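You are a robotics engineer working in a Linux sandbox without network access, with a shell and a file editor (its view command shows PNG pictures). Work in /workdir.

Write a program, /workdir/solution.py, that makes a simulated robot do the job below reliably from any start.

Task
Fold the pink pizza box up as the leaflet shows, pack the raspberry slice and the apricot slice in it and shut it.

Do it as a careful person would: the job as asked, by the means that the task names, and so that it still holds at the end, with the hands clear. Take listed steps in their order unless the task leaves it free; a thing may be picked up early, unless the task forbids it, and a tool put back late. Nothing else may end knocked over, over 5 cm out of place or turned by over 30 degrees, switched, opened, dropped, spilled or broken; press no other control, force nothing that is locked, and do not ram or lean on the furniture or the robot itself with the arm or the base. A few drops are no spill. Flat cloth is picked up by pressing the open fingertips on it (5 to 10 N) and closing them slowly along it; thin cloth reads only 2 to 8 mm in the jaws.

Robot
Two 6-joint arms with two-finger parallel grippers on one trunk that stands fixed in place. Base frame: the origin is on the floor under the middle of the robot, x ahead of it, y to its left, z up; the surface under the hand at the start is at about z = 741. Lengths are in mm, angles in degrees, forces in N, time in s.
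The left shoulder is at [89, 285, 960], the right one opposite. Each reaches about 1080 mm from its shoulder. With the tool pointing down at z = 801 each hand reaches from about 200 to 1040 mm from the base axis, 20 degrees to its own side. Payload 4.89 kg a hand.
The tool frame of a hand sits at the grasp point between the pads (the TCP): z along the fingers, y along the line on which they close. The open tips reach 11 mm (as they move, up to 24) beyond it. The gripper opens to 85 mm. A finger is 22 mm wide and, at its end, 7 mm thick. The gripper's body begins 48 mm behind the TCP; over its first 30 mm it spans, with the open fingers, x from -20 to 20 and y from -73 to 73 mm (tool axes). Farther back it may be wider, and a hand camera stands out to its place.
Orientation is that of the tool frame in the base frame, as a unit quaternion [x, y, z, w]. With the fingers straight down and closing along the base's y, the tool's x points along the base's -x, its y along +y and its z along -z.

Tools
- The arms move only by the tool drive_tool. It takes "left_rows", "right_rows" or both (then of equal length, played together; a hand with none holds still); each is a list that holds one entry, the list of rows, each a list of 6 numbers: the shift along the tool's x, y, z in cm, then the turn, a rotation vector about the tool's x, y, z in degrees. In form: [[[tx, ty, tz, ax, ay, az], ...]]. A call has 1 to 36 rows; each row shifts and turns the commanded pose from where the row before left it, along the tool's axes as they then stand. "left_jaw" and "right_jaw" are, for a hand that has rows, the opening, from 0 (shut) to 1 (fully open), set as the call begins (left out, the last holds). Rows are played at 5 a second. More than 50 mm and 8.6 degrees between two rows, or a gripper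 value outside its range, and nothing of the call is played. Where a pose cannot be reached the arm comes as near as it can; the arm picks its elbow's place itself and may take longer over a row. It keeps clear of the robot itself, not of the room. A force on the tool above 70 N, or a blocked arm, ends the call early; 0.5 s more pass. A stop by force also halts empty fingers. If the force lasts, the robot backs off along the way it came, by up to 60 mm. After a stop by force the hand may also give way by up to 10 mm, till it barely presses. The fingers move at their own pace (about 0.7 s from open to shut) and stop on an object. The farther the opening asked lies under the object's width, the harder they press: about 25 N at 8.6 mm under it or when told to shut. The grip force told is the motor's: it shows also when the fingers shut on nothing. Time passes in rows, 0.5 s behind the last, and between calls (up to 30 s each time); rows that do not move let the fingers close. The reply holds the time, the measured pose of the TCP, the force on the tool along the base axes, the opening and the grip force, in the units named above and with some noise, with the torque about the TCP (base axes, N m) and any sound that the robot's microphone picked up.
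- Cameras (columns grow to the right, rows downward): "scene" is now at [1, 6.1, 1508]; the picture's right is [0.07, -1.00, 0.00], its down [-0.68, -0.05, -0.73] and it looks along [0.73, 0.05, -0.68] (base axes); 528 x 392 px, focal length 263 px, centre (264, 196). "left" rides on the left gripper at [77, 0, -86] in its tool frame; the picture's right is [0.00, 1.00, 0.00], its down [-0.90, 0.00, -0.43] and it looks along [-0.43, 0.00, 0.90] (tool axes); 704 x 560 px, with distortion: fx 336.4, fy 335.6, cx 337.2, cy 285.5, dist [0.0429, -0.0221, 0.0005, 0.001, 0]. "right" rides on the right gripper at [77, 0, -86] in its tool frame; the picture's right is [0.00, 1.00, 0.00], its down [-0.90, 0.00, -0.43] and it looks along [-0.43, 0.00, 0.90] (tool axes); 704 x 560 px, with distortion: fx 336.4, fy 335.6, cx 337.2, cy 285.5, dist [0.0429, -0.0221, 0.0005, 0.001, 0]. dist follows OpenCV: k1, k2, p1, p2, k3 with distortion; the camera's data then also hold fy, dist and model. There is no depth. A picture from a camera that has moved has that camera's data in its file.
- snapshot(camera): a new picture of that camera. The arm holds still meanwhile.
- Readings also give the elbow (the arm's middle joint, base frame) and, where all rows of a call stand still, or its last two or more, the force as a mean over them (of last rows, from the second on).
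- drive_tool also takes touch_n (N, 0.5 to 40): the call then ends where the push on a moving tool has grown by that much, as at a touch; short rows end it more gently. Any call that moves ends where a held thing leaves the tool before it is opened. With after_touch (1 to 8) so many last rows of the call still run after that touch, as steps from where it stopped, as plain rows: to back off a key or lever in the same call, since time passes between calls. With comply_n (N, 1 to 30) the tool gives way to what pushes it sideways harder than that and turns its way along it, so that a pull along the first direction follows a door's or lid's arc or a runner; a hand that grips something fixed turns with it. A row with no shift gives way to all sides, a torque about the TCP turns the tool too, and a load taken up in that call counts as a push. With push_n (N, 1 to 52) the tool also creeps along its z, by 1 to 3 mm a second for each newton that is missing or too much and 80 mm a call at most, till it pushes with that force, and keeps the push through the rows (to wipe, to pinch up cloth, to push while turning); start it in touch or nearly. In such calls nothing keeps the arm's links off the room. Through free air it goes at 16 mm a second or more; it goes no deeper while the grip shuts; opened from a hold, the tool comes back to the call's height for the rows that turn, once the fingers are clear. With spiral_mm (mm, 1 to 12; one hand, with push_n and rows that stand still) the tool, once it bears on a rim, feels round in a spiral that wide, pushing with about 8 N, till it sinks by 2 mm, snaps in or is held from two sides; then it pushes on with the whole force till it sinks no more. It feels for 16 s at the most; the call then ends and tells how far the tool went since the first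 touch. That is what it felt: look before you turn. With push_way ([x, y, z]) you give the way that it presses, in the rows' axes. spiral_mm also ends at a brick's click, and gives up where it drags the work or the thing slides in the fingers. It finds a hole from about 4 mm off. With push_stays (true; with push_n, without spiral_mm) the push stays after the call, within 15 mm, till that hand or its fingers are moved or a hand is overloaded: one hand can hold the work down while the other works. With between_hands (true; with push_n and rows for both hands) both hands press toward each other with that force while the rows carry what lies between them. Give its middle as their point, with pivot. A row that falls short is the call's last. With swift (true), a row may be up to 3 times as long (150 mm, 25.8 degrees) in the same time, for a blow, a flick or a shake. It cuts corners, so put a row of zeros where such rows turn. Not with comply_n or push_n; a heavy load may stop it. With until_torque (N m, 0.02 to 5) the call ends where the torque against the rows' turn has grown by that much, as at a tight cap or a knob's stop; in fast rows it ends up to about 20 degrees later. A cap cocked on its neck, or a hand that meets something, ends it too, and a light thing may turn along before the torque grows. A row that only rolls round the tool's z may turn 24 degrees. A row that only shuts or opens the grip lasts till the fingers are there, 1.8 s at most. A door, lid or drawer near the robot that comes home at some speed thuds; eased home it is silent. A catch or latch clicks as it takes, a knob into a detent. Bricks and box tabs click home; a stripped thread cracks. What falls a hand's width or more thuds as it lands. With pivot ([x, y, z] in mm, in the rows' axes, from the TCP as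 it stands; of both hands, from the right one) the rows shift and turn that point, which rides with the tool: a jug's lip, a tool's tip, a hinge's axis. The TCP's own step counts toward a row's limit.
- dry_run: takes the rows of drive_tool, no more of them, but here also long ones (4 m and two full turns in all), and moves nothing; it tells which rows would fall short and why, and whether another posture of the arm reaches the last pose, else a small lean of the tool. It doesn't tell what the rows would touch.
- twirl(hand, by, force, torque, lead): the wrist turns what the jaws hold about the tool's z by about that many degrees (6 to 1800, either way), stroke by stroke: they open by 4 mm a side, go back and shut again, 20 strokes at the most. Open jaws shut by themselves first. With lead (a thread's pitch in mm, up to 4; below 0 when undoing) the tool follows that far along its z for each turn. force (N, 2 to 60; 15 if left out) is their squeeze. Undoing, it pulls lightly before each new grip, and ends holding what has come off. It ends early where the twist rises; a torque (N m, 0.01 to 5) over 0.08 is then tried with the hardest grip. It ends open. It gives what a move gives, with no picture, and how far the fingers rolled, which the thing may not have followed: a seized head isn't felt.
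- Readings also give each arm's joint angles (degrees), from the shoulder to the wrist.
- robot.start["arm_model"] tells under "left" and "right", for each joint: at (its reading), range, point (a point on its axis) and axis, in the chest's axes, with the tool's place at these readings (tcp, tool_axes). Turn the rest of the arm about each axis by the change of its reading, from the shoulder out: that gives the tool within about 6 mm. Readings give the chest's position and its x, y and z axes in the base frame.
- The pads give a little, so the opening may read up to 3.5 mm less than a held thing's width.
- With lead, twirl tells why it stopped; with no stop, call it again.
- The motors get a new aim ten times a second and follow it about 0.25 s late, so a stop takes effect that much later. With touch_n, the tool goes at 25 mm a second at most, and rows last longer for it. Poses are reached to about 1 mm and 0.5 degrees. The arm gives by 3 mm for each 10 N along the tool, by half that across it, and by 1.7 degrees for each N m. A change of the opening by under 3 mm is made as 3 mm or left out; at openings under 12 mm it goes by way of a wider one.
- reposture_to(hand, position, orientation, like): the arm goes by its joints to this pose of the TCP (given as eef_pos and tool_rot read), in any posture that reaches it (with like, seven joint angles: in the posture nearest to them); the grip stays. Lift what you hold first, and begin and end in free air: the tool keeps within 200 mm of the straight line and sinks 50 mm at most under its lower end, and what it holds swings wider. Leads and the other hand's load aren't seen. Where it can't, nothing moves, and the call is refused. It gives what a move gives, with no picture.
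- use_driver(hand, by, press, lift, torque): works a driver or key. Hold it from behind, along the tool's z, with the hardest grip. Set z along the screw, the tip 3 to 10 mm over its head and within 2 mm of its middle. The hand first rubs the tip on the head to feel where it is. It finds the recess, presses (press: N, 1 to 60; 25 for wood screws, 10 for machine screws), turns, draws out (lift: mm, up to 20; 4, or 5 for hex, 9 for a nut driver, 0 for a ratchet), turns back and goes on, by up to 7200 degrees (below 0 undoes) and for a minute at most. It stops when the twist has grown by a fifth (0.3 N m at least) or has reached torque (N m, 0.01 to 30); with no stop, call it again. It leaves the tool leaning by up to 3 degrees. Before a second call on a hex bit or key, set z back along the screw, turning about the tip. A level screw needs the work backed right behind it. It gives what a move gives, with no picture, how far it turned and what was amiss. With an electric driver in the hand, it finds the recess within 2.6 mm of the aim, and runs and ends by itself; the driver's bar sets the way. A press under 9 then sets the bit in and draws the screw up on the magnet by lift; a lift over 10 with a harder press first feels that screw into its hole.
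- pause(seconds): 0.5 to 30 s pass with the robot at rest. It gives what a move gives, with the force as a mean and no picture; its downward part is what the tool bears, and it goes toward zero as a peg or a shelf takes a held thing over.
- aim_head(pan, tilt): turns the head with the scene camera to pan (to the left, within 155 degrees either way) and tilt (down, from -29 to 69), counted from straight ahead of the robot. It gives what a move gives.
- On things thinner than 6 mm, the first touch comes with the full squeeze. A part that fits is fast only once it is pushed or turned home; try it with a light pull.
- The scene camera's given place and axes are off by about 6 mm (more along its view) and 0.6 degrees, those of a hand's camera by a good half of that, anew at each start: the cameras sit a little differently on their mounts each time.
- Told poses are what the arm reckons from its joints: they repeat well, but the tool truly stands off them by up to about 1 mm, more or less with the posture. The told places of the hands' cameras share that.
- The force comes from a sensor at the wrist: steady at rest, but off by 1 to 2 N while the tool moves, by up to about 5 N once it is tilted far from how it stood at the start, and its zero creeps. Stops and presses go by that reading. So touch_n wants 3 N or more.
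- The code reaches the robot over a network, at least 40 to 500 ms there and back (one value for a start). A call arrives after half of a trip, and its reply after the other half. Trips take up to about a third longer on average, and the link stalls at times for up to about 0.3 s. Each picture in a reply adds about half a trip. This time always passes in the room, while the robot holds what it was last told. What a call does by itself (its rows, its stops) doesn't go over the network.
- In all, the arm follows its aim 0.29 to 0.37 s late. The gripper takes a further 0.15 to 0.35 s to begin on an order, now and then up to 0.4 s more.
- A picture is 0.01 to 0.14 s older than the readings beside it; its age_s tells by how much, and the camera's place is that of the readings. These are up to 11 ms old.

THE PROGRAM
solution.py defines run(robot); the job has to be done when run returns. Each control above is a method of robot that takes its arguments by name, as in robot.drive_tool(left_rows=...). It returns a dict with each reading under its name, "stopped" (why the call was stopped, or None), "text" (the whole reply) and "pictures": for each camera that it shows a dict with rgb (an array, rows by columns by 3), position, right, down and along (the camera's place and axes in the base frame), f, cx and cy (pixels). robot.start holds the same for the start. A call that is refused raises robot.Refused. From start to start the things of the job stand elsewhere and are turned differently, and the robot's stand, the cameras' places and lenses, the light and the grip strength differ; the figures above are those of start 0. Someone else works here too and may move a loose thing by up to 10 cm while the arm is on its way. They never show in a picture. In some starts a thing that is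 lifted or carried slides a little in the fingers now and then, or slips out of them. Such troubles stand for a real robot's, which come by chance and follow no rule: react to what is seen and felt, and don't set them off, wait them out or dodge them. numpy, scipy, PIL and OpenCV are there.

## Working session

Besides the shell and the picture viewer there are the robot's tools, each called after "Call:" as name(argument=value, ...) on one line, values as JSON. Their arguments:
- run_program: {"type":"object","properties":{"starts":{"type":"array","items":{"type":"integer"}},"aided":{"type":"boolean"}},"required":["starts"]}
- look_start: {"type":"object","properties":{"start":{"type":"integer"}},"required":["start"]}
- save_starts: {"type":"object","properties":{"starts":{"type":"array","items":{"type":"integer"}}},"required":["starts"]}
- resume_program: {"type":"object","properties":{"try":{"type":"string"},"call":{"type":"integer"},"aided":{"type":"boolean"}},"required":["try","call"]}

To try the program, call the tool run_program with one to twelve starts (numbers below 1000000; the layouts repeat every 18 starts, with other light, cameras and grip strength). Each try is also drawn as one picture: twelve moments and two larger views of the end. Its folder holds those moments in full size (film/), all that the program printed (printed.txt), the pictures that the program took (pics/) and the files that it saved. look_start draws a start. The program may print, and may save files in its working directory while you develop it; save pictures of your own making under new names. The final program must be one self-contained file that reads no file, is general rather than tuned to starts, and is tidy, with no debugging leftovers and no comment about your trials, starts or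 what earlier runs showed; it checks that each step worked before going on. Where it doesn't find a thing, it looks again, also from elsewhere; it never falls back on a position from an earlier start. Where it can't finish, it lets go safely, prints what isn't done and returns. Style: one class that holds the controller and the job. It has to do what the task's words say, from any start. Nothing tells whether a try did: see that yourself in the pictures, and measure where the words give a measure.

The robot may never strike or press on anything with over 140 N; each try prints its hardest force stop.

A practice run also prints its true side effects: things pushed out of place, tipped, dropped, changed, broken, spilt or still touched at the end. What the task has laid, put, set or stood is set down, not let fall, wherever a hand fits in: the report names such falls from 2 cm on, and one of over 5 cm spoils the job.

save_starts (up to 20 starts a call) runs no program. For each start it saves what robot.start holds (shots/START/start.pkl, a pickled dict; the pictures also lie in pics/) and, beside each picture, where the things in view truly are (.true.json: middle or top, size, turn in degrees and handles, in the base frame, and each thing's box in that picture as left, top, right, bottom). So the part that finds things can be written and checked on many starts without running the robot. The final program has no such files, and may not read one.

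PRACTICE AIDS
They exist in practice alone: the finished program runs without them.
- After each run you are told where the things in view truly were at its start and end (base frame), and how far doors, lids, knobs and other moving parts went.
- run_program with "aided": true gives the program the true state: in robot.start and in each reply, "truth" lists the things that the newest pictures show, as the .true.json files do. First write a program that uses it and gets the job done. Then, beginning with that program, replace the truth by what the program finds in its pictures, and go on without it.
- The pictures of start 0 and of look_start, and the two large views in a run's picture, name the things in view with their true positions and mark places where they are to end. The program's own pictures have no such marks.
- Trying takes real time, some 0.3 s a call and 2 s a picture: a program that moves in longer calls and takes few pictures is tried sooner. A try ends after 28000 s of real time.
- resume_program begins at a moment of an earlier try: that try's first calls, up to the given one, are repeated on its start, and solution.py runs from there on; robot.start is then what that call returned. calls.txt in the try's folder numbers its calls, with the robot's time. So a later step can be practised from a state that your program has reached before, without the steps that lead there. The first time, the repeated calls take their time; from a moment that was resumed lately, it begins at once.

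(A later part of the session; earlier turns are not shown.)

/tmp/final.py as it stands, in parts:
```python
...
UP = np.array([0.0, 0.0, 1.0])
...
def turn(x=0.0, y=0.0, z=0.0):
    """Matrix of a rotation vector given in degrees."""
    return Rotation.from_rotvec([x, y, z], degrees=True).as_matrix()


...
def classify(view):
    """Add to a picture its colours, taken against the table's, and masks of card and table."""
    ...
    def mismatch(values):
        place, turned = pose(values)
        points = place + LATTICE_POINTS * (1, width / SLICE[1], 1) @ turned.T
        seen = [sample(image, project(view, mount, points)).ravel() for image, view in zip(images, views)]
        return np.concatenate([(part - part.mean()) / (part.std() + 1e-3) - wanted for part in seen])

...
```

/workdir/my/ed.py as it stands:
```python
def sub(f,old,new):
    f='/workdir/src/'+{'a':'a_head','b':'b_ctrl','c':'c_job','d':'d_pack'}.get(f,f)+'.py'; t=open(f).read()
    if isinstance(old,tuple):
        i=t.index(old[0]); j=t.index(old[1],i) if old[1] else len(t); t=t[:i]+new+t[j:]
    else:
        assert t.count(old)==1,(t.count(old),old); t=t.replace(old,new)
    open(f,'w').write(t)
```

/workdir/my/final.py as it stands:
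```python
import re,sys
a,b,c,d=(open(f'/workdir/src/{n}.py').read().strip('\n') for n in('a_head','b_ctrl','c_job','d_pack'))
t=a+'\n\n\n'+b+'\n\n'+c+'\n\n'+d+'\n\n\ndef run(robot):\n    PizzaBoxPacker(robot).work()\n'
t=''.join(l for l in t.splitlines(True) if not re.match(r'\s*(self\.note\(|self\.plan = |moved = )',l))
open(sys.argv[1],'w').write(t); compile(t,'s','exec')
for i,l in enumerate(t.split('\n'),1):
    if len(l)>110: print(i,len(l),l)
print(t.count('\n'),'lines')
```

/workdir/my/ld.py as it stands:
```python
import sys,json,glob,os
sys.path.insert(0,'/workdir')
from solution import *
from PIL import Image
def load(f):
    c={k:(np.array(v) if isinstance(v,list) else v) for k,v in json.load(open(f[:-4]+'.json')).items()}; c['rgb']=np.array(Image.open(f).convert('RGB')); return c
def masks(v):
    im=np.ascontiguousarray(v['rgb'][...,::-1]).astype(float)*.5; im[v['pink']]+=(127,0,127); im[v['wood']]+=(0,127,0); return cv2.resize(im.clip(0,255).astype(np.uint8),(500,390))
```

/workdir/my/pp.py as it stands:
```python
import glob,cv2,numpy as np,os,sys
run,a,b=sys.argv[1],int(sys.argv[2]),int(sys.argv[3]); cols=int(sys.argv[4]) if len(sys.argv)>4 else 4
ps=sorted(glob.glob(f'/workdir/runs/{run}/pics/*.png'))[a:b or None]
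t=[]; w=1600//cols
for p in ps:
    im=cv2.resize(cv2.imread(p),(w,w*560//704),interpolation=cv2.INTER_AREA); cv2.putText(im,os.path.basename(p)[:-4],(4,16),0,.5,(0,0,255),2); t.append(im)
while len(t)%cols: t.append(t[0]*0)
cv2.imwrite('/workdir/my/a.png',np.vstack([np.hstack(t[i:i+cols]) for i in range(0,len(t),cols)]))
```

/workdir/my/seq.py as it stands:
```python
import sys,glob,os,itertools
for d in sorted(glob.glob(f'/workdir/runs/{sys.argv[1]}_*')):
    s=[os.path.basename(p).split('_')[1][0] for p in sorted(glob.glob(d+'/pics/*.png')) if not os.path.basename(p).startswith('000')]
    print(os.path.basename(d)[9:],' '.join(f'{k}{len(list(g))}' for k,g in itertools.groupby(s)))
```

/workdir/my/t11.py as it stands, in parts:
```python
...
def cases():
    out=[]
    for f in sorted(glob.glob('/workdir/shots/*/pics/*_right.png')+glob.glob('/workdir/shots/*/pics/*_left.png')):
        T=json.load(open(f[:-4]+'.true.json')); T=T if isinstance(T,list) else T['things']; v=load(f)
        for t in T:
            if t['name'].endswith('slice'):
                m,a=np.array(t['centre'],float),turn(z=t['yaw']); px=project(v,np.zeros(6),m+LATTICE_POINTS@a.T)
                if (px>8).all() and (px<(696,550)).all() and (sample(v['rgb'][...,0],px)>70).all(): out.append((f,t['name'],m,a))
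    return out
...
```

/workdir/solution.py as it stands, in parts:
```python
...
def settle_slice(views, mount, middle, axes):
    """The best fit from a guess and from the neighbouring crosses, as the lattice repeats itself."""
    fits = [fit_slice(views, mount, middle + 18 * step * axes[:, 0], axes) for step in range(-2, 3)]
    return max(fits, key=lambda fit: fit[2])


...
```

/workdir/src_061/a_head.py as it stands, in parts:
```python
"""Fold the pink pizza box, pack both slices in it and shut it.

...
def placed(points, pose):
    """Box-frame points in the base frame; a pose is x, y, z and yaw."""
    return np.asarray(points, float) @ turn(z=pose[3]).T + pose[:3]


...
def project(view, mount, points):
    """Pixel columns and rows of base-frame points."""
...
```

```bash
cd /workdir/my; python3 - <<'E'
from ed import sub
sub('a','''    likeness = np.maximum(1 - np.hypot((view["red"] - 0.13) / 0.6, (view["blue"] + 0.23) / 0.8), 0)
    return cv2.GaussianBlur(likeness, (0, 0), blur)''','''    """How like pastry each pixel is. Filling is redder, or bluer where it glares; sunlit pastry is paler."""
    unlike = np.hypot(np.maximum(view["red"] - 0.13, 0) / 0.4, (view["blue"] + 0.2) / 0.9)
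    return cv2.GaussianBlur(np.maximum(1 - unlike, 0), (0, 0), blur)''')
sub('a','gives its middle, its axes and the correlation reached.','gives its middle, its axes and the worst picture\'s correlation.')
sub('a','1 - np.mean(mismatch(state) ** 2) / 2)','1 - np.mean(mismatch(state).reshape(len(views), -1) ** 2, axis=1).max() / 2)')
sub('d','if match < 0.72:','if match < 0.65:')
E
cd ..; python3 my/final.py solution.py; cd my; cat > t14.py <<'E'
from t10 import *
def job4(c):
    f,g,m,a=c; d,e=(pickle.load(open(x,'rb')) for x in(f,g)); v,w=classify(d['view']),classify(e['view'])
    *p,s1=S.settle_slice([v],d['mount'],m+(2,2,-2),a); *p,s2=S.settle_slice([v,w],d['mount'],*p)
    return s1,s2,*((p[0]-m)@a)
if __name__=='__main__':
    np.set_printoptions(suppress=True,precision=2,linewidth=160); C=[]
    fs=sorted(glob.glob('/workdir/runs/04[24]_*/v*.pkl')+glob.glob('/workdir/runs/05[15]_*/v*.pkl'))
    for f,g in zip(fs,fs[1:]):
        if 'scene' in g or f[-9:]!=g[-9:]: continue
        e=pickle.load(open(g,'rb')); v=e['view']
        if e['angles']['back']<30: continue
        z=.9*np.array(v['along'])-.43*np.array(v['down']); x=-.43*np.array(v['along'])-.9*np.array(v['down']); tip=v['position']-77*x+107.7*z
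        for n in('raspberry slice','apricot slice'):
            t=pickle.load(open(f,'rb'))['truth'][n]
            if np.linalg.norm(tip-t['centre']-38*UP)<8: C.append((f,g,np.array(t['centre'],float),turn(z=t['yaw'])))
    R=np.array(Pool(2).map(job4,C)); print(len(R)); print(np.percentile(R,[0,5,50,95,100],axis=0))
    for i in np.argsort(R[:,1])[:6]: print(C[i][1][14:],R[i])
    for run,i,j in(('54001',382,384),('2053',351,353)):
        v,w=(classify(load(f'/workdir/runs/062_start{run}/pics/{k}_right.png')) for k in(i,j))
        *p,s1=S.settle_slice([v],np.zeros(6),np.array([812,-152,769. if run=='54001' else 755.]),turn(z=9)); print(run,s1,S.settle_slice([v,w],np.zeros(6),*p)[2])
E
time python3 t14.py
```

```text
1224 lines
71
[[  0.88   0.03 -33.94  -2.29 -10.41]
 [  0.91   0.63  -1.46  -0.81  -0.44]
 [  0.95   0.94  -0.17   0.12   1.35]
 [  0.96   0.96   1.22   0.96   2.48]
 [  0.96   0.96  41.04   1.36  31.69]]
051_start125/v054_right.pkl [ 0.88  0.03 41.04  0.16 31.69]
044_start46/v049_right.pkl [  0.95   0.11 -33.94  -2.29  -6.26]
042_start24/v053_right.pkl [  0.92   0.15 -33.59  -1.45 -10.41]
055_start2017/v056_right.pkl [ 0.9   0.42 37.83 -0.39 -7.74]
042_start21/v050_right.pkl [ 0.92  0.84 -0.93 -0.86  1.91]
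055_start2019/v049_right.pkl [ 0.92  0.85 -0.04  0.67  0.89]
54001 0.9292226767487339 0.09785790333057409
2053 0.9287088547236375 0.11088805268101676
real	0m29.761s
user	0m43.959s
sys	0m1.810s
```

```bash
cd /workdir/my
cat > t15.py <<'E'
from ld import *
out=[]
for f in sorted(glob.glob('/workdir/shots/1???/pics/000_scene.png')):
    T=json.load(open(f[:-4]+'.true.json')); T=T if isinstance(T,list) else T['things']; T={t['name']:t for t in T}
    if 'pink pizza box' not in T: continue
    b=T['pink pizza box']; v=load(f); x,y=np.mgrid[200:-200:-2.5,300:-480:-2.5]
    px=project(v,np.zeros(6),placed(np.stack([x,y,0*x],-1),np.array([*b['centre'],b['yaw']]))).astype(np.float32)
    im=cv2.remap(v['rgb'][...,::-1].copy(),px,None,cv2.INTER_LINEAR); r=im[25:-25,:,2]
    n=int(f[15:19]); out.append((np.percentile(r,97),np.median(r),n,cv2.putText(im.copy(),f'{n} L{n%18}',(3,14),0,.5,(255,0,0),2)))
o=sorted(out,key=lambda o:-o[0]/o[1])[:10]+sorted(out,key=lambda o:-o[1])[:5]+sorted(out,key=lambda o:o[1])[:5]
cv2.imwrite('a.png',np.vstack([np.hstack([k[3] for k in o[i:i+5]]) for i in range(0,20,5)])); print(len(out))
E
python3 t15.py
```

```text
118
```

View /workdir/my/a.png

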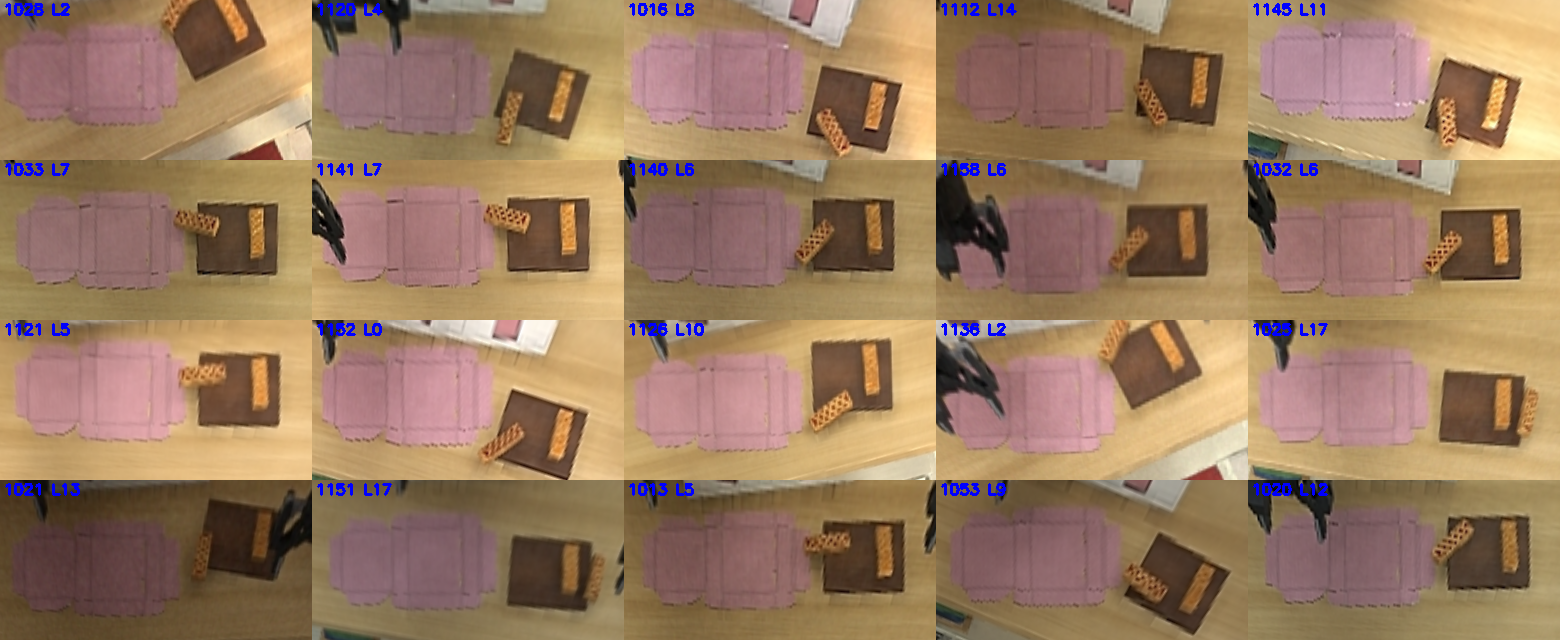

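Call:
run_program(starts=[54003,1028,1120,1016,1145,1121,1126,1021,1151,1107,1156,1148])

```text
start 54003: the program ran to its end; ended at 815 s after 371 calls; force stops 0; side effects: none; picture: runs/063_start54003/film.png
truly, at the start (base frame, mm): pink pizza box middle [831.0, 308.0, 746.0], turned 37.0 degrees; raspberry slice middle [839.0, 23.0, 765.0], turned 34.0 degrees; pink pizza box inside top [830.0, 310.0, 747.0], turned 37.0 degrees; apricot slice middle [978.0, -3.0, 765.0], turned 48.0 degrees; pink pizza box left lid wing middle [652.0, 392.0, 746.0], turned to 0.0 degrees (shut 90.0, open 0.0); pink pizza box lid flap middle [678.0, 508.0, 746.0], turned to 0.0 degrees (shut 90.0, open 0.0); pink pizza box left back ear middle [698.0, 317.0, 746.0], turned to 0.0 degrees (shut 90.0, open 0.0); pink pizza box lid middle [726.0, 445.0, 746.0], turned to 0.0 degrees (shut 90.0, open 0.0); pink pizza box back wall middle [777.0, 379.0, 746.0], turned to -0.0 degrees (shut 90.0, open 0.0); pink pizza box left side middle [751.0, 247.0, 746.0], turned to 0.0 degrees (shut 90.0, open 0.0); pink pizza box right lid wing middle [798.0, 503.0, 746.0], turned to 0.0 degrees (shut 90.0, open 0.0); pink pizza box right back ear middle [858.0, 439.0, 746.0], turned to 0.0 degrees (shut 90.0, open 0.0)
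truly, at the end (base frame, mm): pink pizza box middle [725.0, 254.0, 746.0], turned 30.0 degrees; pink pizza box left back ear middle [641.0, 281.0, 766.0], turned to 89.3 degrees (shut 90.0, open 0.0); pink pizza box back wall middle [690.0, 315.0, 766.0], turned to 86.7 degrees (shut 90.0, open 0.0)
truly, parts that move: pink pizza box left lid wing turns from 90 (shut) to 0 (open) degrees: 0 at the start, 0 to 162.3 on the way, 89.5 at the end; pink pizza box lid flap turns from 90 (shut) to 0 (open) degrees: 0 at the start, 0 to 102.8 on the way, 86.1 at the end; pink pizza box left back ear turns from 90 (shut) to 0 (open) degrees: 0 at the start, -78.9 to 147.1 on the way, 89.3 at the end; pink pizza box lid turns from 90 (shut) to 0 (open) degrees: 0 at the start, -1.5 to 93 on the way, 93 at the end; pink pizza box back wall turns from 90 (shut) to 0 (open) degrees: -0 at the start, -0.4 to 90.7 on the way, 86.7 at the end; pink pizza box left side turns from 90 (shut) to 0 (open) degrees: 0 at the start, 0 to 160.9 on the way, 88.9 at the end; pink pizza box right lid wing turns from 90 (shut) to 0 (open) degrees: 0 at the start, 0 to 165.8 on the way, 91.2 at the end; pink pizza box right back ear turns from 90 (shut) to 0 (open) degrees: 0 at the start, -77.5 to 148.8 on the way, 89.3 at the end

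start 1028: the program ran to its end; ended at 765 s after 356 calls; force stops 0; side effects: none; picture: runs/063_start1028/film.png
truly, at the start (base frame, mm): pink pizza box middle [826.0, 133.0, 750.0], turned -17.0 degrees; raspberry slice middle [915.0, -62.0, 769.0], turned 135.0 degrees; pink pizza box inside top [826.0, 135.0, 751.0], turned -17.0 degrees; apricot slice middle [859.0, -180.0, 769.0], turned 12.0 degrees; pink pizza box left back ear middle [754.0, 246.0, 750.0], turned to 0.0 degrees (shut 90.0, open 0.0); pink pizza box left side middle [729.0, 162.0, 750.0], turned to 0.0 degrees (shut 90.0, open 0.0); pink pizza box left lid wing middle [788.0, 327.0, 750.0], turned to 0.0 degrees (shut 90.0, open 0.0); pink pizza box left front ear middle [703.0, 76.0, 750.0], turned to -0.0 degrees (shut 90.0, open 0.0); pink pizza box back wall middle [851.0, 218.0, 750.0], turned to -0.0 degrees (shut 90.0, open 0.0); pink pizza box lid middle [875.0, 298.0, 750.0], turned to 0.0 degrees (shut 90.0, open 0.0); pink pizza box front wall middle [800.0, 48.0, 750.0], turned to -0.0 degrees (shut 90.0, open 0.0); pink pizza box wall top middle [794.0, 26.0, 750.0], turned to 0.0 degrees (shut 90.0, open 0.0); pink pizza box lid flap middle [897.0, 374.0, 750.0], turned to 0.0 degrees (shut 90.0, open 0.0); pink pizza box inner wall middle [787.0, 4.0, 750.0], turned to 0.0 degrees (shut 90.0, open 0.0); pink pizza box right back ear middle [947.0, 189.0, 750.0], turned to 0.0 degrees (shut 90.0, open 0.0); pink pizza box right side middle [923.0, 104.0, 750.0], turned to 0.0 degrees (shut 90.0, open 0.0)
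truly, at the end (base frame, mm): pink pizza box middle [774.0, 170.0, 750.0], turned -9.0 degrees
truly, parts that move: pink pizza box left back ear turns from 90 (shut) to 0 (open) degrees: 0 at the start, -78.9 to 149.3 on the way, 89.3 at the end; pink pizza box left side turns from 90 (shut) to 0 (open) degrees: 0 at the start, 0 to 160.9 on the way, 88.9 at the end; pink pizza box left lid wing turns from 90 (shut) to 0 (open) degrees: 0 at the start, 0 to 162.2 on the way, 89.5 at the end; pink pizza box left front ear turns from 90 (shut) to 0 (open) degrees: -0 at the start, -78.9 to 170.5 on the way, 89.5 at the end; pink pizza box back wall turns from 90 (shut) to 0 (open) degrees: -0 at the start, -0.3 to 90.7 on the way, 86.7 at the end; pink pizza box lid turns from 90 (shut) to 0 (open) degrees: 0 at the start, -1.4 to 93 on the way, 93 at the end; pink pizza box front wall turns from 90 (shut) to 0 (open) degrees: -0 at the start, -0.1 to 90.7 on the way, 89.2 at the end; pink pizza box wall top turns from 90 (shut) to 0 (open) degrees: 0 at the start, 0 to 98.8 on the way, 87 at the end

start 1120: the program ran to its end; ended at 797 s after 359 calls; force stops 0; side effects: none; picture: runs/063_start1120/film.png
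truly, at the start (base frame, mm): pink pizza box middle [806.0, 16.0, 735.0], turned -1.0 degrees; raspberry slice middle [703.0, -180.0, 752.0], turned -18.0 degrees; pink pizza box inside top [806.0, 17.0, 736.0], turned -1.0 degrees; apricot slice middle [757.0, -311.0, 754.0], turned -17.0 degrees; pink pizza box left back ear middle [708.0, 106.0, 735.0], turned to 0.0 degrees (shut 90.0, open 0.0); pink pizza box left side middle [705.0, 18.0, 735.0], turned to 0.0 degrees (shut 90.0, open 0.0); pink pizza box left lid wing middle [719.0, 193.0, 735.0], turned to 0.0 degrees (shut 90.0, open 0.0); pink pizza box left front ear middle [703.0, -72.0, 735.0], turned to -0.0 degrees (shut 90.0, open 0.0); pastry board middle [773.0, -269.0, 739.0], turned -110.0 degrees; pink pizza box back wall middle [809.0, 104.0, 735.0], turned to -0.0 degrees (shut 90.0, open 0.0); pink pizza box lid middle [811.0, 188.0, 735.0], turned to 0.0 degrees (shut 90.0, open 0.0); pink pizza box front wall middle [804.0, -73.0, 735.0], turned to -0.0 degrees (shut 90.0, open 0.0); pink pizza box lid flap middle [813.0, 267.0, 735.0], turned to 0.0 degrees (shut 90.0, open 0.0); pink pizza box wall top middle [804.0, -96.0, 735.0], turned to 0.0 degrees (shut 90.0, open 0.0)
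truly, at the end (base frame, mm): pink pizza box middle [776.0, 157.0, 735.0], turned -5.0 degrees
truly, parts that move: pink pizza box left back ear turns from 90 (shut) to 0 (open) degrees: 0 at the start, -78.9 to 148.1 on the way, 89.3 at the end; pink pizza box left side turns from 90 (shut) to 0 (open) degrees: 0 at the start, 0 to 161 on the way, 88.9 at the end; pink pizza box left lid wing turns from 90 (shut) to 0 (open) degrees: 0 at the start, 0 to 162.1 on the way, 89.5 at the end; pink pizza box left front ear turns from 90 (shut) to 0 (open) degrees: -0 at the start, -78.9 to 167.6 on the way, 89.5 at the end; pink pizza box back wall turns from 90 (shut) to 0 (open) degrees: -0 at the start, -0.4 to 90.7 on the way, 86.7 at the end; pink pizza box lid turns from 90 (shut) to 0 (open) degrees: 0 at the start, -1.3 to 92.9 on the way, 92.9 at the end; pink pizza box front wall turns from 90 (shut) to 0 (open) degrees: -0 at the start, -0.1 to 90.7 on the way, 89.2 at the end; pink pizza box lid flap turns from 90 (shut) to 0 (open) degrees: 0 at the start, 0 to 100.8 on the way, 86.2 at the end

start 1016: the program ran to its end; ended at 751 s after 370 calls; force stops 0; side effects: none; picture: runs/063_start1016/film.png
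truly, at the start (base frame, mm): pink pizza box middle [793.0, 204.0, 734.0], turned 16.0 degrees; raspberry slice middle [714.0, -50.0, 753.0], turned -134.0 degrees; pink pizza box inside top [792.0, 206.0, 736.0], turned 16.0 degrees; apricot slice middle [801.0, -128.0, 753.0], turned 6.0 degrees; pink pizza box lid middle [747.0, 370.0, 734.0], turned to 0.0 degrees (shut 90.0, open 0.0); pink pizza box left lid wing middle [658.0, 348.0, 734.0], turned to 0.0 degrees (shut 90.0, open 0.0); pink pizza box back wall middle [769.0, 290.0, 734.0], turned to -0.0 degrees (shut 90.0, open 0.0); pink pizza box lid flap middle [726.0, 446.0, 734.0], turned to 0.0 degrees (shut 90.0, open 0.0); pink pizza box left back ear middle [672.0, 262.0, 734.0], turned to 0.0 degrees (shut 90.0, open 0.0); pink pizza box right lid wing middle [834.0, 397.0, 734.0], turned to 0.0 degrees (shut 90.0, open 0.0); pink pizza box right back ear middle [866.0, 316.0, 734.0], turned to 0.0 degrees (shut 90.0, open 0.0); pink pizza box left side middle [695.0, 177.0, 734.0], turned to 0.0 degrees (shut 90.0, open 0.0); pink pizza box right side middle [890.0, 231.0, 734.0], turned to 0.0 degrees (shut 90.0, open 0.0); pastry board middle [799.0, -83.0, 739.0], turned -87.0 degrees; pink pizza box front wall middle [817.0, 119.0, 734.0], turned to -0.0 degrees (shut 90.0, open 0.0); pink pizza box left front ear middle [720.0, 90.0, 734.0], turned to -0.0 degrees (shut 90.0, open 0.0)
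truly, at the end (base frame, mm): pink pizza box middle [727.0, 215.0, 734.0], turned 6.0 degrees; pink pizza box left back ear middle [662.0, 275.0, 754.0], turned to 89.3 degrees (shut 90.0, open 0.0)
truly, parts that move: pink pizza box lid turns from 90 (shut) to 0 (open) degrees: 0 at the start, -1.4 to 92.9 on the way, 92.9 at the end; pink pizza box left lid wing turns from 90 (shut) to 0 (open) degrees: 0 at the start, 0 to 156.2 on the way, 86.9 at the end; pink pizza box back wall turns from 90 (shut) to 0 (open) degrees: -0 at the start, -0.3 to 90.7 on the way, 86.7 at the end; pink pizza box lid flap turns from 90 (shut) to 0 (open) degrees: 0 at the start, 0 to 102.2 on the way, 86.2 at the end; pink pizza box left back ear turns from 90 (shut) to 0 (open) degrees: 0 at the start, -77.7 to 149.1 on the way, 89.3 at the end; pink pizza box right lid wing turns from 90 (shut) to 0 (open) degrees: 0 at the start, 0 to 158.7 on the way, 87.7 at the end; pink pizza box right back ear turns from 90 (shut) to 0 (open) degrees: 0 at the start, -75.1 to 150.9 on the way, 89.3 at the end; pink pizza box left side turns from 90 (shut) to 0 (open) degrees: 0 at the start, 0 to 160.3 on the way, 88.9 at the end

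start 1145: the program ran to its end; ended at 805 s after 350 calls; force stops 0; side effects: none; picture: runs/063_start1145/film.png
truly, at the start (base frame, mm): pink pizza box middle [849.0, 92.0, 745.0], turned 21.0 degrees; raspberry slice middle [778.0, -136.0, 764.0], turned -155.0 degrees; pink pizza box inside top [848.0, 93.0, 747.0], turned 21.0 degrees; apricot slice middle [866.0, -227.0, 764.0], turned 9.0 degrees; pink pizza box left lid wing middle [702.0, 223.0, 745.0], turned to 0.0 degrees (shut 90.0, open 0.0); pink pizza box left back ear middle [723.0, 138.0, 745.0], turned to 0.0 degrees (shut 90.0, open 0.0); pink pizza box lid flap middle [760.0, 327.0, 745.0], turned to 0.0 degrees (shut 90.0, open 0.0); pink pizza box lid middle [788.0, 253.0, 745.0], turned to 0.0 degrees (shut 90.0, open 0.0); pastry board middle [861.0, -182.0, 750.0], turned -84.0 degrees; pink pizza box left side middle [754.0, 56.0, 745.0], turned to 0.0 degrees (shut 90.0, open 0.0); pink pizza box back wall middle [817.0, 175.0, 745.0], turned to -0.0 degrees (shut 90.0, open 0.0)
truly, at the end (base frame, mm): pink pizza box middle [780.0, 140.0, 745.0], turned 5.0 degrees
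truly, parts that move: pink pizza box left lid wing turns from 90 (shut) to 0 (open) degrees: 0 at the start, 0 to 162.2 on the way, 89 at the end; pink pizza box left back ear turns from 90 (shut) to 0 (open) degrees: 0 at the start, -78.9 to 150.7 on the way, 89.2 at the end; pink pizza box lid flap turns from 90 (shut) to 0 (open) degrees: 0 at the start, 0 to 101.4 on the way, 86.1 at the end; pink pizza box lid turns from 90 (shut) to 0 (open) degrees: 0 at the start, -1.5 to 93 on the way, 93 at the end; pink pizza box left side turns from 90 (shut) to 0 (open) degrees: 0 at the start, 0 to 161 on the way, 88.9 at the end; pink pizza box back wall turns from 90 (shut) to 0 (open) degrees: -0 at the start, -0.4 to 90.7 on the way, 86.7 at the end; pink pizza box right back ear turns from 90 (shut) to 0 (open) degrees: 0 at the start, -77.1 to 148.3 on the way, 89.2 at the end; pink pizza box right lid wing turns from 90 (shut) to 0 (open) degrees: 0 at the start, 0 to 163.1 on the way, 90.5 at the end

start 1121: the program ran to its end; ended at 721 s after 356 calls; force stops 0; side effects: none; picture: runs/063_start1121/film.png
truly, at the start (base frame, mm): pink pizza box middle [801.0, 145.0, 747.0], turned 7.0 degrees; raspberry slice middle [844.0, -41.0, 766.0], turned -77.0 degrees; pink pizza box inside top [801.0, 147.0, 748.0], turned 7.0 degrees; apricot slice middle [843.0, -182.0, 766.0], turned 10.0 degrees; pink pizza box left lid wing middle [688.0, 307.0, 747.0], turned to 0.0 degrees (shut 90.0, open 0.0); pink pizza box left back ear middle [690.0, 220.0, 747.0], turned to 0.0 degrees (shut 90.0, open 0.0); pink pizza box lid middle [779.0, 316.0, 747.0], turned to 0.0 degrees (shut 90.0, open 0.0); pink pizza box left side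 middle [701.0, 133.0, 747.0], turned to 0.0 degrees (shut 90.0, open 0.0); pink pizza box lid flap middle [769.0, 395.0, 747.0], turned to 0.0 degrees (shut 90.0, open 0.0); pink pizza box back wall middle [790.0, 233.0, 747.0], turned to -0.0 degrees (shut 90.0, open 0.0); pink pizza box left front ear middle [712.0, 43.0, 747.0], turned to -0.0 degrees (shut 90.0, open 0.0); pink pizza box right lid wing middle [870.0, 330.0, 747.0], turned to 0.0 degrees (shut 90.0, open 0.0); pink pizza box right back ear middle [890.0, 245.0, 747.0], turned to 0.0 degrees (shut 90.0, open 0.0)
truly, at the end (base frame, mm): pink pizza box middle [747.0, 189.0, 747.0], turned 6.0 degrees
truly, parts that move: pink pizza box left lid wing turns from 90 (shut) to 0 (open) degrees: 0 at the start, 0 to 160.5 on the way, 88 at the end; pink pizza box left back ear turns from 90 (shut) to 0 (open) degrees: 0 at the start, -78.8 to 150.4 on the way, 89.3 at the end; pink pizza box lid turns from 90 (shut) to 0 (open) degrees: 0 at the start, -1.5 to 92.9 on the way, 92.9 at the end; pink pizza box left side turns from 90 (shut) to 0 (open) degrees: 0 at the start, 0 to 160.6 on the way, 88.9 at the end; pink pizza box lid flap turns from 90 (shut) to 0 (open) degrees: 0 at the start, 0 to 103.9 on the way, 86.1 at the end; pink pizza box back wall turns from 90 (shut) to 0 (open) degrees: -0 at the start, -0.3 to 90.7 on the way, 86.7 at the end; pink pizza box left front ear turns from 90 (shut) to 0 (open) degrees: -0 at the start, -78.8 to 168.8 on the way, 89.5 at the end; pink pizza box right lid wing turns from 90 (shut) to 0 (open) degrees: 0 at the start, 0 to 161.3 on the way, 88.2 at the end

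start 1126: the program ran to its end; ended at 800 s after 345 calls; force stops 0; side effects: none; picture: runs/063_start1126/film.png
truly, at the start (base frame, mm): pink pizza box middle [793.0, 178.0, 739.0], turned -5.0 degrees; raspberry slice middle [731.0, -42.0, 755.0], turned -64.0 degrees; pink pizza box inside top [793.0, 180.0, 741.0], turned -5.0 degrees; apricot slice middle [824.0, -151.0, 758.0], turned -1.0 degrees; pastry board middle [827.0, -106.0, 744.0], turned -94.0 degrees; pink pizza box left back ear middle [700.0, 274.0, 739.0], turned to 0.0 degrees (shut 90.0, open 0.0); pink pizza box left side middle [692.0, 186.0, 739.0], turned to 0.0 degrees (shut 90.0, open 0.0); pink pizza box inner wall middle [782.0, 44.0, 739.0], turned to 0.0 degrees (shut 90.0, open 0.0); pink pizza box left lid wing middle [717.0, 360.0, 739.0], turned to 0.0 degrees (shut 90.0, open 0.0); pink pizza box left front ear middle [685.0, 97.0, 739.0], turned to -0.0 degrees (shut 90.0, open 0.0); pink pizza box wall top middle [784.0, 67.0, 739.0], turned to 0.0 degrees (shut 90.0, open 0.0); pink pizza box front wall middle [786.0, 89.0, 739.0], turned to -0.0 degrees (shut 90.0, open 0.0); pink pizza box back wall middle [801.0, 266.0, 739.0], turned to -0.0 degrees (shut 90.0, open 0.0); pink pizza box lid middle [808.0, 350.0, 739.0], turned to 0.0 degrees (shut 90.0, open 0.0); pink pizza box right front ear middle [886.0, 80.0, 739.0], turned to -0.0 degrees (shut 90.0, open 0.0)
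truly, at the end (base frame, mm): pink pizza box middle [734.0, 222.0, 739.0], turned -6.0 degrees; pink pizza box left back ear middle [681.0, 294.0, 759.0], turned to 89.2 degrees (shut 90.0, open 0.0)
truly, parts that move: pink pizza box left back ear turns from 90 (shut) to 0 (open) degrees: 0 at the start, -78.9 to 148.3 on the way, 89.2 at the end; pink pizza box left side turns from 90 (shut) to 0 (open) degrees: 0 at the start, 0 to 160.9 on the way, 88.9 at the end; pink pizza box inner wall turns from 90 (shut) to 0 (open) degrees: 0 at the start, 0 to 109.2 on the way, 92.7 at the end; pink pizza box left lid wing turns from 90 (shut) to 0 (open) degrees: 0 at the start, 0 to 164.4 on the way, 87.4 at the end; pink pizza box left front ear turns from 90 (shut) to 0 (open) degrees: -0 at the start, -78.9 to 168.3 on the way, 89.5 at the end; pink pizza box wall top turns from 90 (shut) to 0 (open) degrees: 0 at the start, 0 to 98.7 on the way, 86.2 at the end; pink pizza box front wall turns from 90 (shut) to 0 (open) degrees: -0 at the start, -0.1 to 90.7 on the way, 89.2 at the end; pink pizza box back wall turns from 90 (shut) to 0 (open) degrees: -0 at the start, -0.3 to 90.7 on the way, 86.7 at the end

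start 1021: the program ran to its end; ended at 730 s after 350 calls; force stops 0; side effects: none; picture: runs/063_start1021/film.png
truly, at the start (base frame, mm): pink pizza box middle [796.0, 208.0, 739.0], turned 8.0 degrees; raspberry slice middle [833.0, 3.0, 758.0], turned -2.0 degrees; pink pizza box inside top [796.0, 210.0, 741.0], turned 8.0 degrees; apricot slice middle [903.0, -135.0, 758.0], turned 0.0 degrees; pink pizza box left back ear middle [684.0, 283.0, 739.0], turned to 0.0 degrees (shut 90.0, open 0.0); pink pizza box left lid wing middle [682.0, 370.0, 739.0], turned to 0.0 degrees (shut 90.0, open 0.0); pink pizza box left side middle [696.0, 195.0, 739.0], turned to 0.0 degrees (shut 90.0, open 0.0); pink pizza box lid middle [773.0, 379.0, 739.0], turned to 0.0 degrees (shut 90.0, open 0.0); pink pizza box back wall middle [784.0, 296.0, 739.0], turned to -0.0 degrees (shut 90.0, open 0.0); pink pizza box lid flap middle [763.0, 458.0, 739.0], turned to 0.0 degrees (shut 90.0, open 0.0); pink pizza box left front ear middle [708.0, 106.0, 739.0], turned to -0.0 degrees (shut 90.0, open 0.0); pink pizza box right lid wing middle [864.0, 394.0, 739.0], turned to 0.0 degrees (shut 90.0, open 0.0); pink pizza box right back ear middle [884.0, 309.0, 739.0], turned to 0.0 degrees (shut 90.0, open 0.0); pink pizza box front wall middle [807.0, 120.0, 739.0], turned to -0.0 degrees (shut 90.0, open 0.0); pink pizza box wall top middle [810.0, 98.0, 739.0], turned to 0.0 degrees (shut 90.0, open 0.0); pastry board middle [905.0, -90.0, 744.0], turned -93.0 degrees
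truly, at the end (base frame, mm): pink pizza box middle [745.0, 202.0, 739.0], turned 6.0 degrees; raspberry slice middle [742.0, 231.0, 749.0], turned 6.0 degrees; pink pizza box inside top [745.0, 203.0, 741.0], turned 6.0 degrees; apricot slice middle [747.0, 168.0, 757.0], turned -3.0 degrees; pink pizza box lid flap middle [726.0, 372.0, 884.0], turned to 43.8 degrees (shut 90.0, open 0.0); pink pizza box left lid wing middle [654.0, 318.0, 828.0], turned to 87.0 degrees (shut 90.0, open 0.0); pink pizza box lid middle [730.0, 337.0, 818.0], turned to 11.1 degrees (shut 90.0, open 0.0)
truly, parts that move: pink pizza box left back ear turns from 90 (shut) to 0 (open) degrees: 0 at the start, -78.9 to 149.7 on the way, 84.2 at the end; pink pizza box left lid wing turns from 90 (shut) to 0 (open) degrees: 0 at the start, 0 to 164.6 on the way, 87 at the end; pink pizza box left side turns from 90 (shut) to 0 (open) degrees: 0 at the start, 0 to 160.9 on the way, 88.7 at the end; pink pizza box lid turns from 90 (shut) to 0 (open) degrees: 0 at the start, -1.4 to 30.1 on the way, 11.1 at the end; pink pizza box back wall turns from 90 (shut) to 0 (open) degrees: -0 at the start, -0.3 to 90.7 on the way, 42.8 at the end; pink pizza box lid flap turns from 90 (shut) to 0 (open) degrees: 0 at the start, 0 to 88.5 on the way, 43.8 at the end; pink pizza box left front ear turns from 90 (shut) to 0 (open) degrees: -0 at the start, -78.9 to 169.4 on the way, 89.5 at the end; pink pizza box right lid wing turns from 90 (shut) to 0 (open) degrees: 0 at the start, 0 to 164.1 on the way, 91.6 at the end
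Stopped: a slice was not found. Not done: packing the slices, shutting the lid.

start 1151: the program ran to its end; ended at 710 s after 351 calls; force stops 0; side effects: none; picture: runs/063_start1151/film.png
truly, at the start (base frame, mm): pink pizza box middle [752.0, 263.0, 737.0], turned 19.0 degrees; raspberry slice middle [828.0, -128.0, 753.0], turned -173.0 degrees; pink pizza box inside top [751.0, 265.0, 739.0], turned 19.0 degrees; apricot slice middle [823.0, -62.0, 756.0], turned 18.0 degrees; pink pizza box left back ear middle [627.0, 312.0, 737.0], turned to 0.0 degrees (shut 90.0, open 0.0); pink pizza box left lid wing middle [607.0, 397.0, 737.0], turned to 0.0 degrees (shut 90.0, open 0.0); pink pizza box left side middle [656.0, 229.0, 737.0], turned to 0.0 degrees (shut 90.0, open 0.0); pink pizza box back wall middle [722.0, 347.0, 737.0], turned to -0.0 degrees (shut 90.0, open 0.0); pink pizza box lid middle [694.0, 425.0, 737.0], turned to 0.0 degrees (shut 90.0, open 0.0); pink pizza box left front ear middle [686.0, 145.0, 737.0], turned to -0.0 degrees (shut 90.0, open 0.0); pink pizza box lid flap middle [668.0, 500.0, 737.0], turned to 0.0 degrees (shut 90.0, open 0.0); pink pizza box front wall middle [781.0, 179.0, 737.0], turned to -0.0 degrees (shut 90.0, open 0.0); pink pizza box right lid wing middle [779.0, 458.0, 737.0], turned to 0.0 degrees (shut 90.0, open 0.0); pink pizza box right back ear middle [817.0, 380.0, 737.0], turned to 0.0 degrees (shut 90.0, open 0.0); pink pizza box wall top middle [789.0, 158.0, 737.0], turned to 0.0 degrees (shut 90.0, open 0.0); pink pizza box right side middle [847.0, 297.0, 737.0], turned to 0.0 degrees (shut 90.0, open 0.0)
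truly, at the end (base frame, mm): pink pizza box middle [696.0, 250.0, 737.0], turned 7.0 degrees; pink pizza box left back ear middle [629.0, 308.0, 757.0], turned to 89.2 degrees (shut 90.0, open 0.0); pink pizza box back wall middle [688.0, 319.0, 757.0], turned to 86.7 degrees (shut 90.0, open 0.0); pink pizza box left lid wing middle [619.0, 245.0, 762.0], turned to 87.7 degrees (shut 90.0, open 0.0); pink pizza box left side middle [615.0, 240.0, 757.0], turned to 88.9 degrees (shut 90.0, open 0.0)
truly, parts that move: pink pizza box left back ear turns from 90 (shut) to 0 (open) degrees: 0 at the start, -78.7 to 147.5 on the way, 89.2 at the end; pink pizza box left lid wing turns from 90 (shut) to 0 (open) degrees: 0 at the start, 0 to 159.4 on the way, 87.7 at the end; pink pizza box left side turns from 90 (shut) to 0 (open) degrees: 0 at the start, 0 to 160.7 on the way, 88.9 at the end; pink pizza box back wall turns from 90 (shut) to 0 (open) degrees: -0 at the start, -0.3 to 90.7 on the way, 86.7 at the end; pink pizza box lid turns from 90 (shut) to 0 (open) degrees: 0 at the start, -1.5 to 92.9 on the way, 92.9 at the end; pink pizza box left front ear turns from 90 (shut) to 0 (open) degrees: -0 at the start, -78.7 to 166.4 on the way, 89.5 at the end; pink pizza box lid flap turns from 90 (shut) to 0 (open) degrees: 0 at the start, 0 to 106 on the way, 86.2 at the end; pink pizza box front wall turns from 90 (shut) to 0 (open) degrees: -0 at the start, -0.1 to 90.6 on the way, 89.2 at the end

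start 1107: the program ran to its end; ended at 803 s after 348 calls; force stops 0; side effects: none; picture: runs/063_start1107/film.png
truly, at the start (base frame, mm): pink pizza box middle [898.0, 26.0, 740.0], turned 22.0 degrees; raspberry slice middle [897.0, -191.0, 759.0], turned 75.0 degrees; pink pizza box inside top [898.0, 28.0, 741.0], turned 22.0 degrees; apricot slice middle [932.0, -313.0, 759.0], turned -5.0 degrees; pink pizza box lid flap middle [804.0, 259.0, 740.0], turned to 0.0 degrees (shut 90.0, open 0.0); pink pizza box left lid wing middle [748.0, 154.0, 740.0], turned to 0.0 degrees (shut 90.0, open 0.0); pink pizza box lid middle [834.0, 186.0, 740.0], turned to 0.0 degrees (shut 90.0, open 0.0); pink pizza box left back ear middle [772.0, 70.0, 740.0], turned to 0.0 degrees (shut 90.0, open 0.0); pink pizza box right lid wing middle [918.0, 222.0, 740.0], turned to 0.0 degrees (shut 90.0, open 0.0); pink pizza box back wall middle [865.0, 108.0, 740.0], turned to -0.0 degrees (shut 90.0, open 0.0); pink pizza box left side middle [805.0, -12.0, 740.0], turned to 0.0 degrees (shut 90.0, open 0.0); pink pizza box right back ear middle [959.0, 146.0, 740.0], turned to 0.0 degrees (shut 90.0, open 0.0)
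truly, at the end (base frame, mm): pink pizza box middle [837.0, 131.0, 740.0], turned 3.0 degrees
truly, parts that move: pink pizza box lid flap turns from 90 (shut) to 0 (open) degrees: 0 at the start, 0 to 101.7 on the way, 86.1 at the end; pink pizza box left lid wing turns from 90 (shut) to 0 (open) degrees: 0 at the start, 0 to 162.5 on the way, 89.1 at the end; pink pizza box lid turns from 90 (shut) to 0 (open) degrees: 0 at the start, -1.5 to 93 on the way, 93 at the end; pink pizza box left back ear turns from 90 (shut) to 0 (open) degrees: 0 at the start, -78.9 to 150 on the way, 89.3 at the end; pink pizza box right lid wing turns from 90 (shut) to 0 (open) degrees: 0 at the start, 0 to 163.5 on the way, 91.1 at the end; pink pizza box back wall turns from 90 (shut) to 0 (open) degrees: -0 at the start, -0.3 to 90.7 on the way, 86.7 at the end; pink pizza box left side turns from 90 (shut) to 0 (open) degrees: 0 at the start, 0 to 160.8 on the way, 88.9 at the end; pink pizza box right back ear turns from 90 (shut) to 0 (open) degrees: 0 at the start, -77 to 149.3 on the way, 89.2 at the end

start 1156: the program ran to its end; ended at 719 s after 362 calls; force stops 0; side effects: none; picture: runs/063_start1156/film.png
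truly, at the start (base frame, mm): pink pizza box middle [806.0, 16.0, 734.0], turned -1.0 degrees; raspberry slice middle [703.0, -180.0, 751.0], turned -18.0 degrees; pink pizza box inside top [806.0, 17.0, 735.0], turned -1.0 degrees; apricot slice middle [757.0, -311.0, 753.0], turned -17.0 degrees; pink pizza box left back ear middle [708.0, 106.0, 734.0], turned to 0.0 degrees (shut 90.0, open 0.0); pink pizza box left side middle [705.0, 18.0, 734.0], turned to 0.0 degrees (shut 90.0, open 0.0); pink pizza box left lid wing middle [719.0, 193.0, 734.0], turned to 0.0 degrees (shut 90.0, open 0.0); pastry board middle [773.0, -269.0, 738.0], turned -110.0 degrees; pink pizza box left front ear middle [703.0, -72.0, 734.0], turned to -0.0 degrees (shut 90.0, open 0.0); pink pizza box back wall middle [809.0, 104.0, 734.0], turned to -0.0 degrees (shut 90.0, open 0.0); pink pizza box lid middle [811.0, 188.0, 734.0], turned to 0.0 degrees (shut 90.0, open 0.0); pink pizza box lid flap middle [813.0, 267.0, 734.0], turned to 0.0 degrees (shut 90.0, open 0.0); pink pizza box front wall middle [804.0, -73.0, 734.0], turned to -0.0 degrees (shut 90.0, open 0.0); pink pizza box wall top middle [804.0, -96.0, 734.0], turned to 0.0 degrees (shut 90.0, open 0.0); pink pizza box inner wall middle [803.0, -118.0, 734.0], turned to 0.0 degrees (shut 90.0, open 0.0)
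truly, at the end (base frame, mm): pink pizza box middle [768.0, 135.0, 734.0], turned -6.0 degrees
truly, parts that move: pink pizza box left back ear turns from 90 (shut) to 0 (open) degrees: 0 at the start, -77.6 to 150.7 on the way, 89.2 at the end; pink pizza box left side turns from 90 (shut) to 0 (open) degrees: 0 at the start, 0 to 160.3 on the way, 88.9 at the end; pink pizza box left lid wing turns from 90 (shut) to 0 (open) degrees: 0 at the start, 0 to 159.6 on the way, 87.7 at the end; pink pizza box left front ear turns from 90 (shut) to 0 (open) degrees: -0 at the start, -77.6 to 168.2 on the way, 89.5 at the end; pink pizza box back wall turns from 90 (shut) to 0 (open) degrees: -0 at the start, -0.3 to 90.7 on the way, 86.7 at the end; pink pizza box lid turns from 90 (shut) to 0 (open) degrees: 0 at the start, -1.4 to 92.9 on the way, 92.9 at the end; pink pizza box lid flap turns from 90 (shut) to 0 (open) degrees: 0 at the start, 0 to 103.6 on the way, 86.2 at the end; pink pizza box front wall turns from 90 (shut) to 0 (open) degrees: -0 at the start, -0.1 to 90.7 on the way, 89.2 at the end

start 1148: the program ran to its end; ended at 779 s after 367 calls; force stops 0; side effects: none; picture: runs/063_start1148/film.png
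truly, at the start (base frame, mm): pink pizza box middle [808.0, 7.0, 745.0], turned -7.0 degrees; raspberry slice middle [708.0, -200.0, 764.0], turned 22.0 degrees; pink pizza box inside top [808.0, 9.0, 747.0], turned -7.0 degrees; apricot slice middle [748.0, -323.0, 764.0], turned -10.0 degrees; pink pizza box left lid wing middle [738.0, 191.0, 745.0], turned to 0.0 degrees (shut 90.0, open 0.0); pink pizza box left back ear middle [719.0, 106.0, 745.0], turned to 0.0 degrees (shut 90.0, open 0.0); pink pizza box lid middle [829.0, 178.0, 745.0], turned to 0.0 degrees (shut 90.0, open 0.0); pink pizza box left side middle [708.0, 19.0, 745.0], turned to 0.0 degrees (shut 90.0, open 0.0); pink pizza box back wall middle [819.0, 95.0, 745.0], turned to -0.0 degrees (shut 90.0, open 0.0); pink pizza box lid flap middle [838.0, 257.0, 745.0], turned to 0.0 degrees (shut 90.0, open 0.0); pastry board middle [758.0, -280.0, 750.0], turned -103.0 degrees; pink pizza box right lid wing middle [920.0, 170.0, 745.0], turned to 0.0 degrees (shut 90.0, open 0.0); pink pizza box left front ear middle [697.0, -70.0, 745.0], turned to -0.0 degrees (shut 90.0, open 0.0); pink pizza box right back ear middle [919.0, 82.0, 745.0], turned to 0.0 degrees (shut 90.0, open 0.0); pink pizza box front wall middle [798.0, -81.0, 745.0], turned to -0.0 degrees (shut 90.0, open 0.0); pink pizza box right side middle [909.0, -5.0, 745.0], turned to 0.0 degrees (shut 90.0, open 0.0)
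truly, at the end (base frame, mm): pink pizza box middle [779.0, 143.0, 745.0], turned -9.0 degrees
truly, parts that move: pink pizza box left lid wing turns from 90 (shut) to 0 (open) degrees: 0 at the start, 0 to 157.6 on the way, 87.8 at the end; pink pizza box left back ear turns from 90 (shut) to 0 (open) degrees: 0 at the start, -78.1 to 149.7 on the way, 89.3 at the end; pink pizza box lid turns from 90 (shut) to 0 (open) degrees: 0 at the start, -1.5 to 92.9 on the way, 92.9 at the end; pink pizza box left side turns from 90 (shut) to 0 (open) degrees: 0 at the start, 0 to 160.5 on the way, 88.9 at the end; pink pizza box back wall turns from 90 (shut) to 0 (open) degrees: -0 at the start, -0.4 to 90.7 on the way, 86.7 at the end; pink pizza box lid flap turns from 90 (shut) to 0 (open) degrees: 0 at the start, 0 to 103 on the way, 86 at the end; pink pizza box right lid wing turns from 90 (shut) to 0 (open) degrees: 0 at the start, 0 to 159.5 on the way, 87.8 at the end; pink pizza box left front ear turns from 90 (shut) to 0 (open) degrees: -0 at the start, -78.2 to 168 on the way, 89.5 at the end
```

```bash
cd /workdir; cp solution.py my/final_063.py; cp -r src src_063; python3 my/seq.py 063; python3 my/pp.py 063_start1021 -12 -6 3
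```

```text
1016 s1 l9 r3 l10 r4 l3 r3 l11 r17 l3
1021 s1 l8 r3 l9 r4 l3 r3 l10 r30
1028 s1 l9 r3 l10 r4 l3 r3 l11 r17 l3
1107 s1 l9 r3 l9 r4 l3 r3 l11 r17 l3
1120 s1 l10 r3 l9 r4 l3 r3 l11 r15 l1 r1 l3
1121 s1 l9 r3 l10 r4 l3 r3 l11 r17 l3
1126 s1 l9 r3 l9 r4 l3 r3 l10 r3 l5 r9 l3
1145 s1 l9 r3 l9 r4 l3 r3 l11 r17 l3
1148 s1 l10 r3 l10 r4 l3 r3 l11 r17 l3
1151 s1 l8 r3 l10 r4 l3 r3 l11 r17 l3
1156 s1 l9 r3 l10 r4 l3 r3 l11 r17 l3
54003 s1 l9 r3 l12 r3 l3 r3 l11 r20 l3
```

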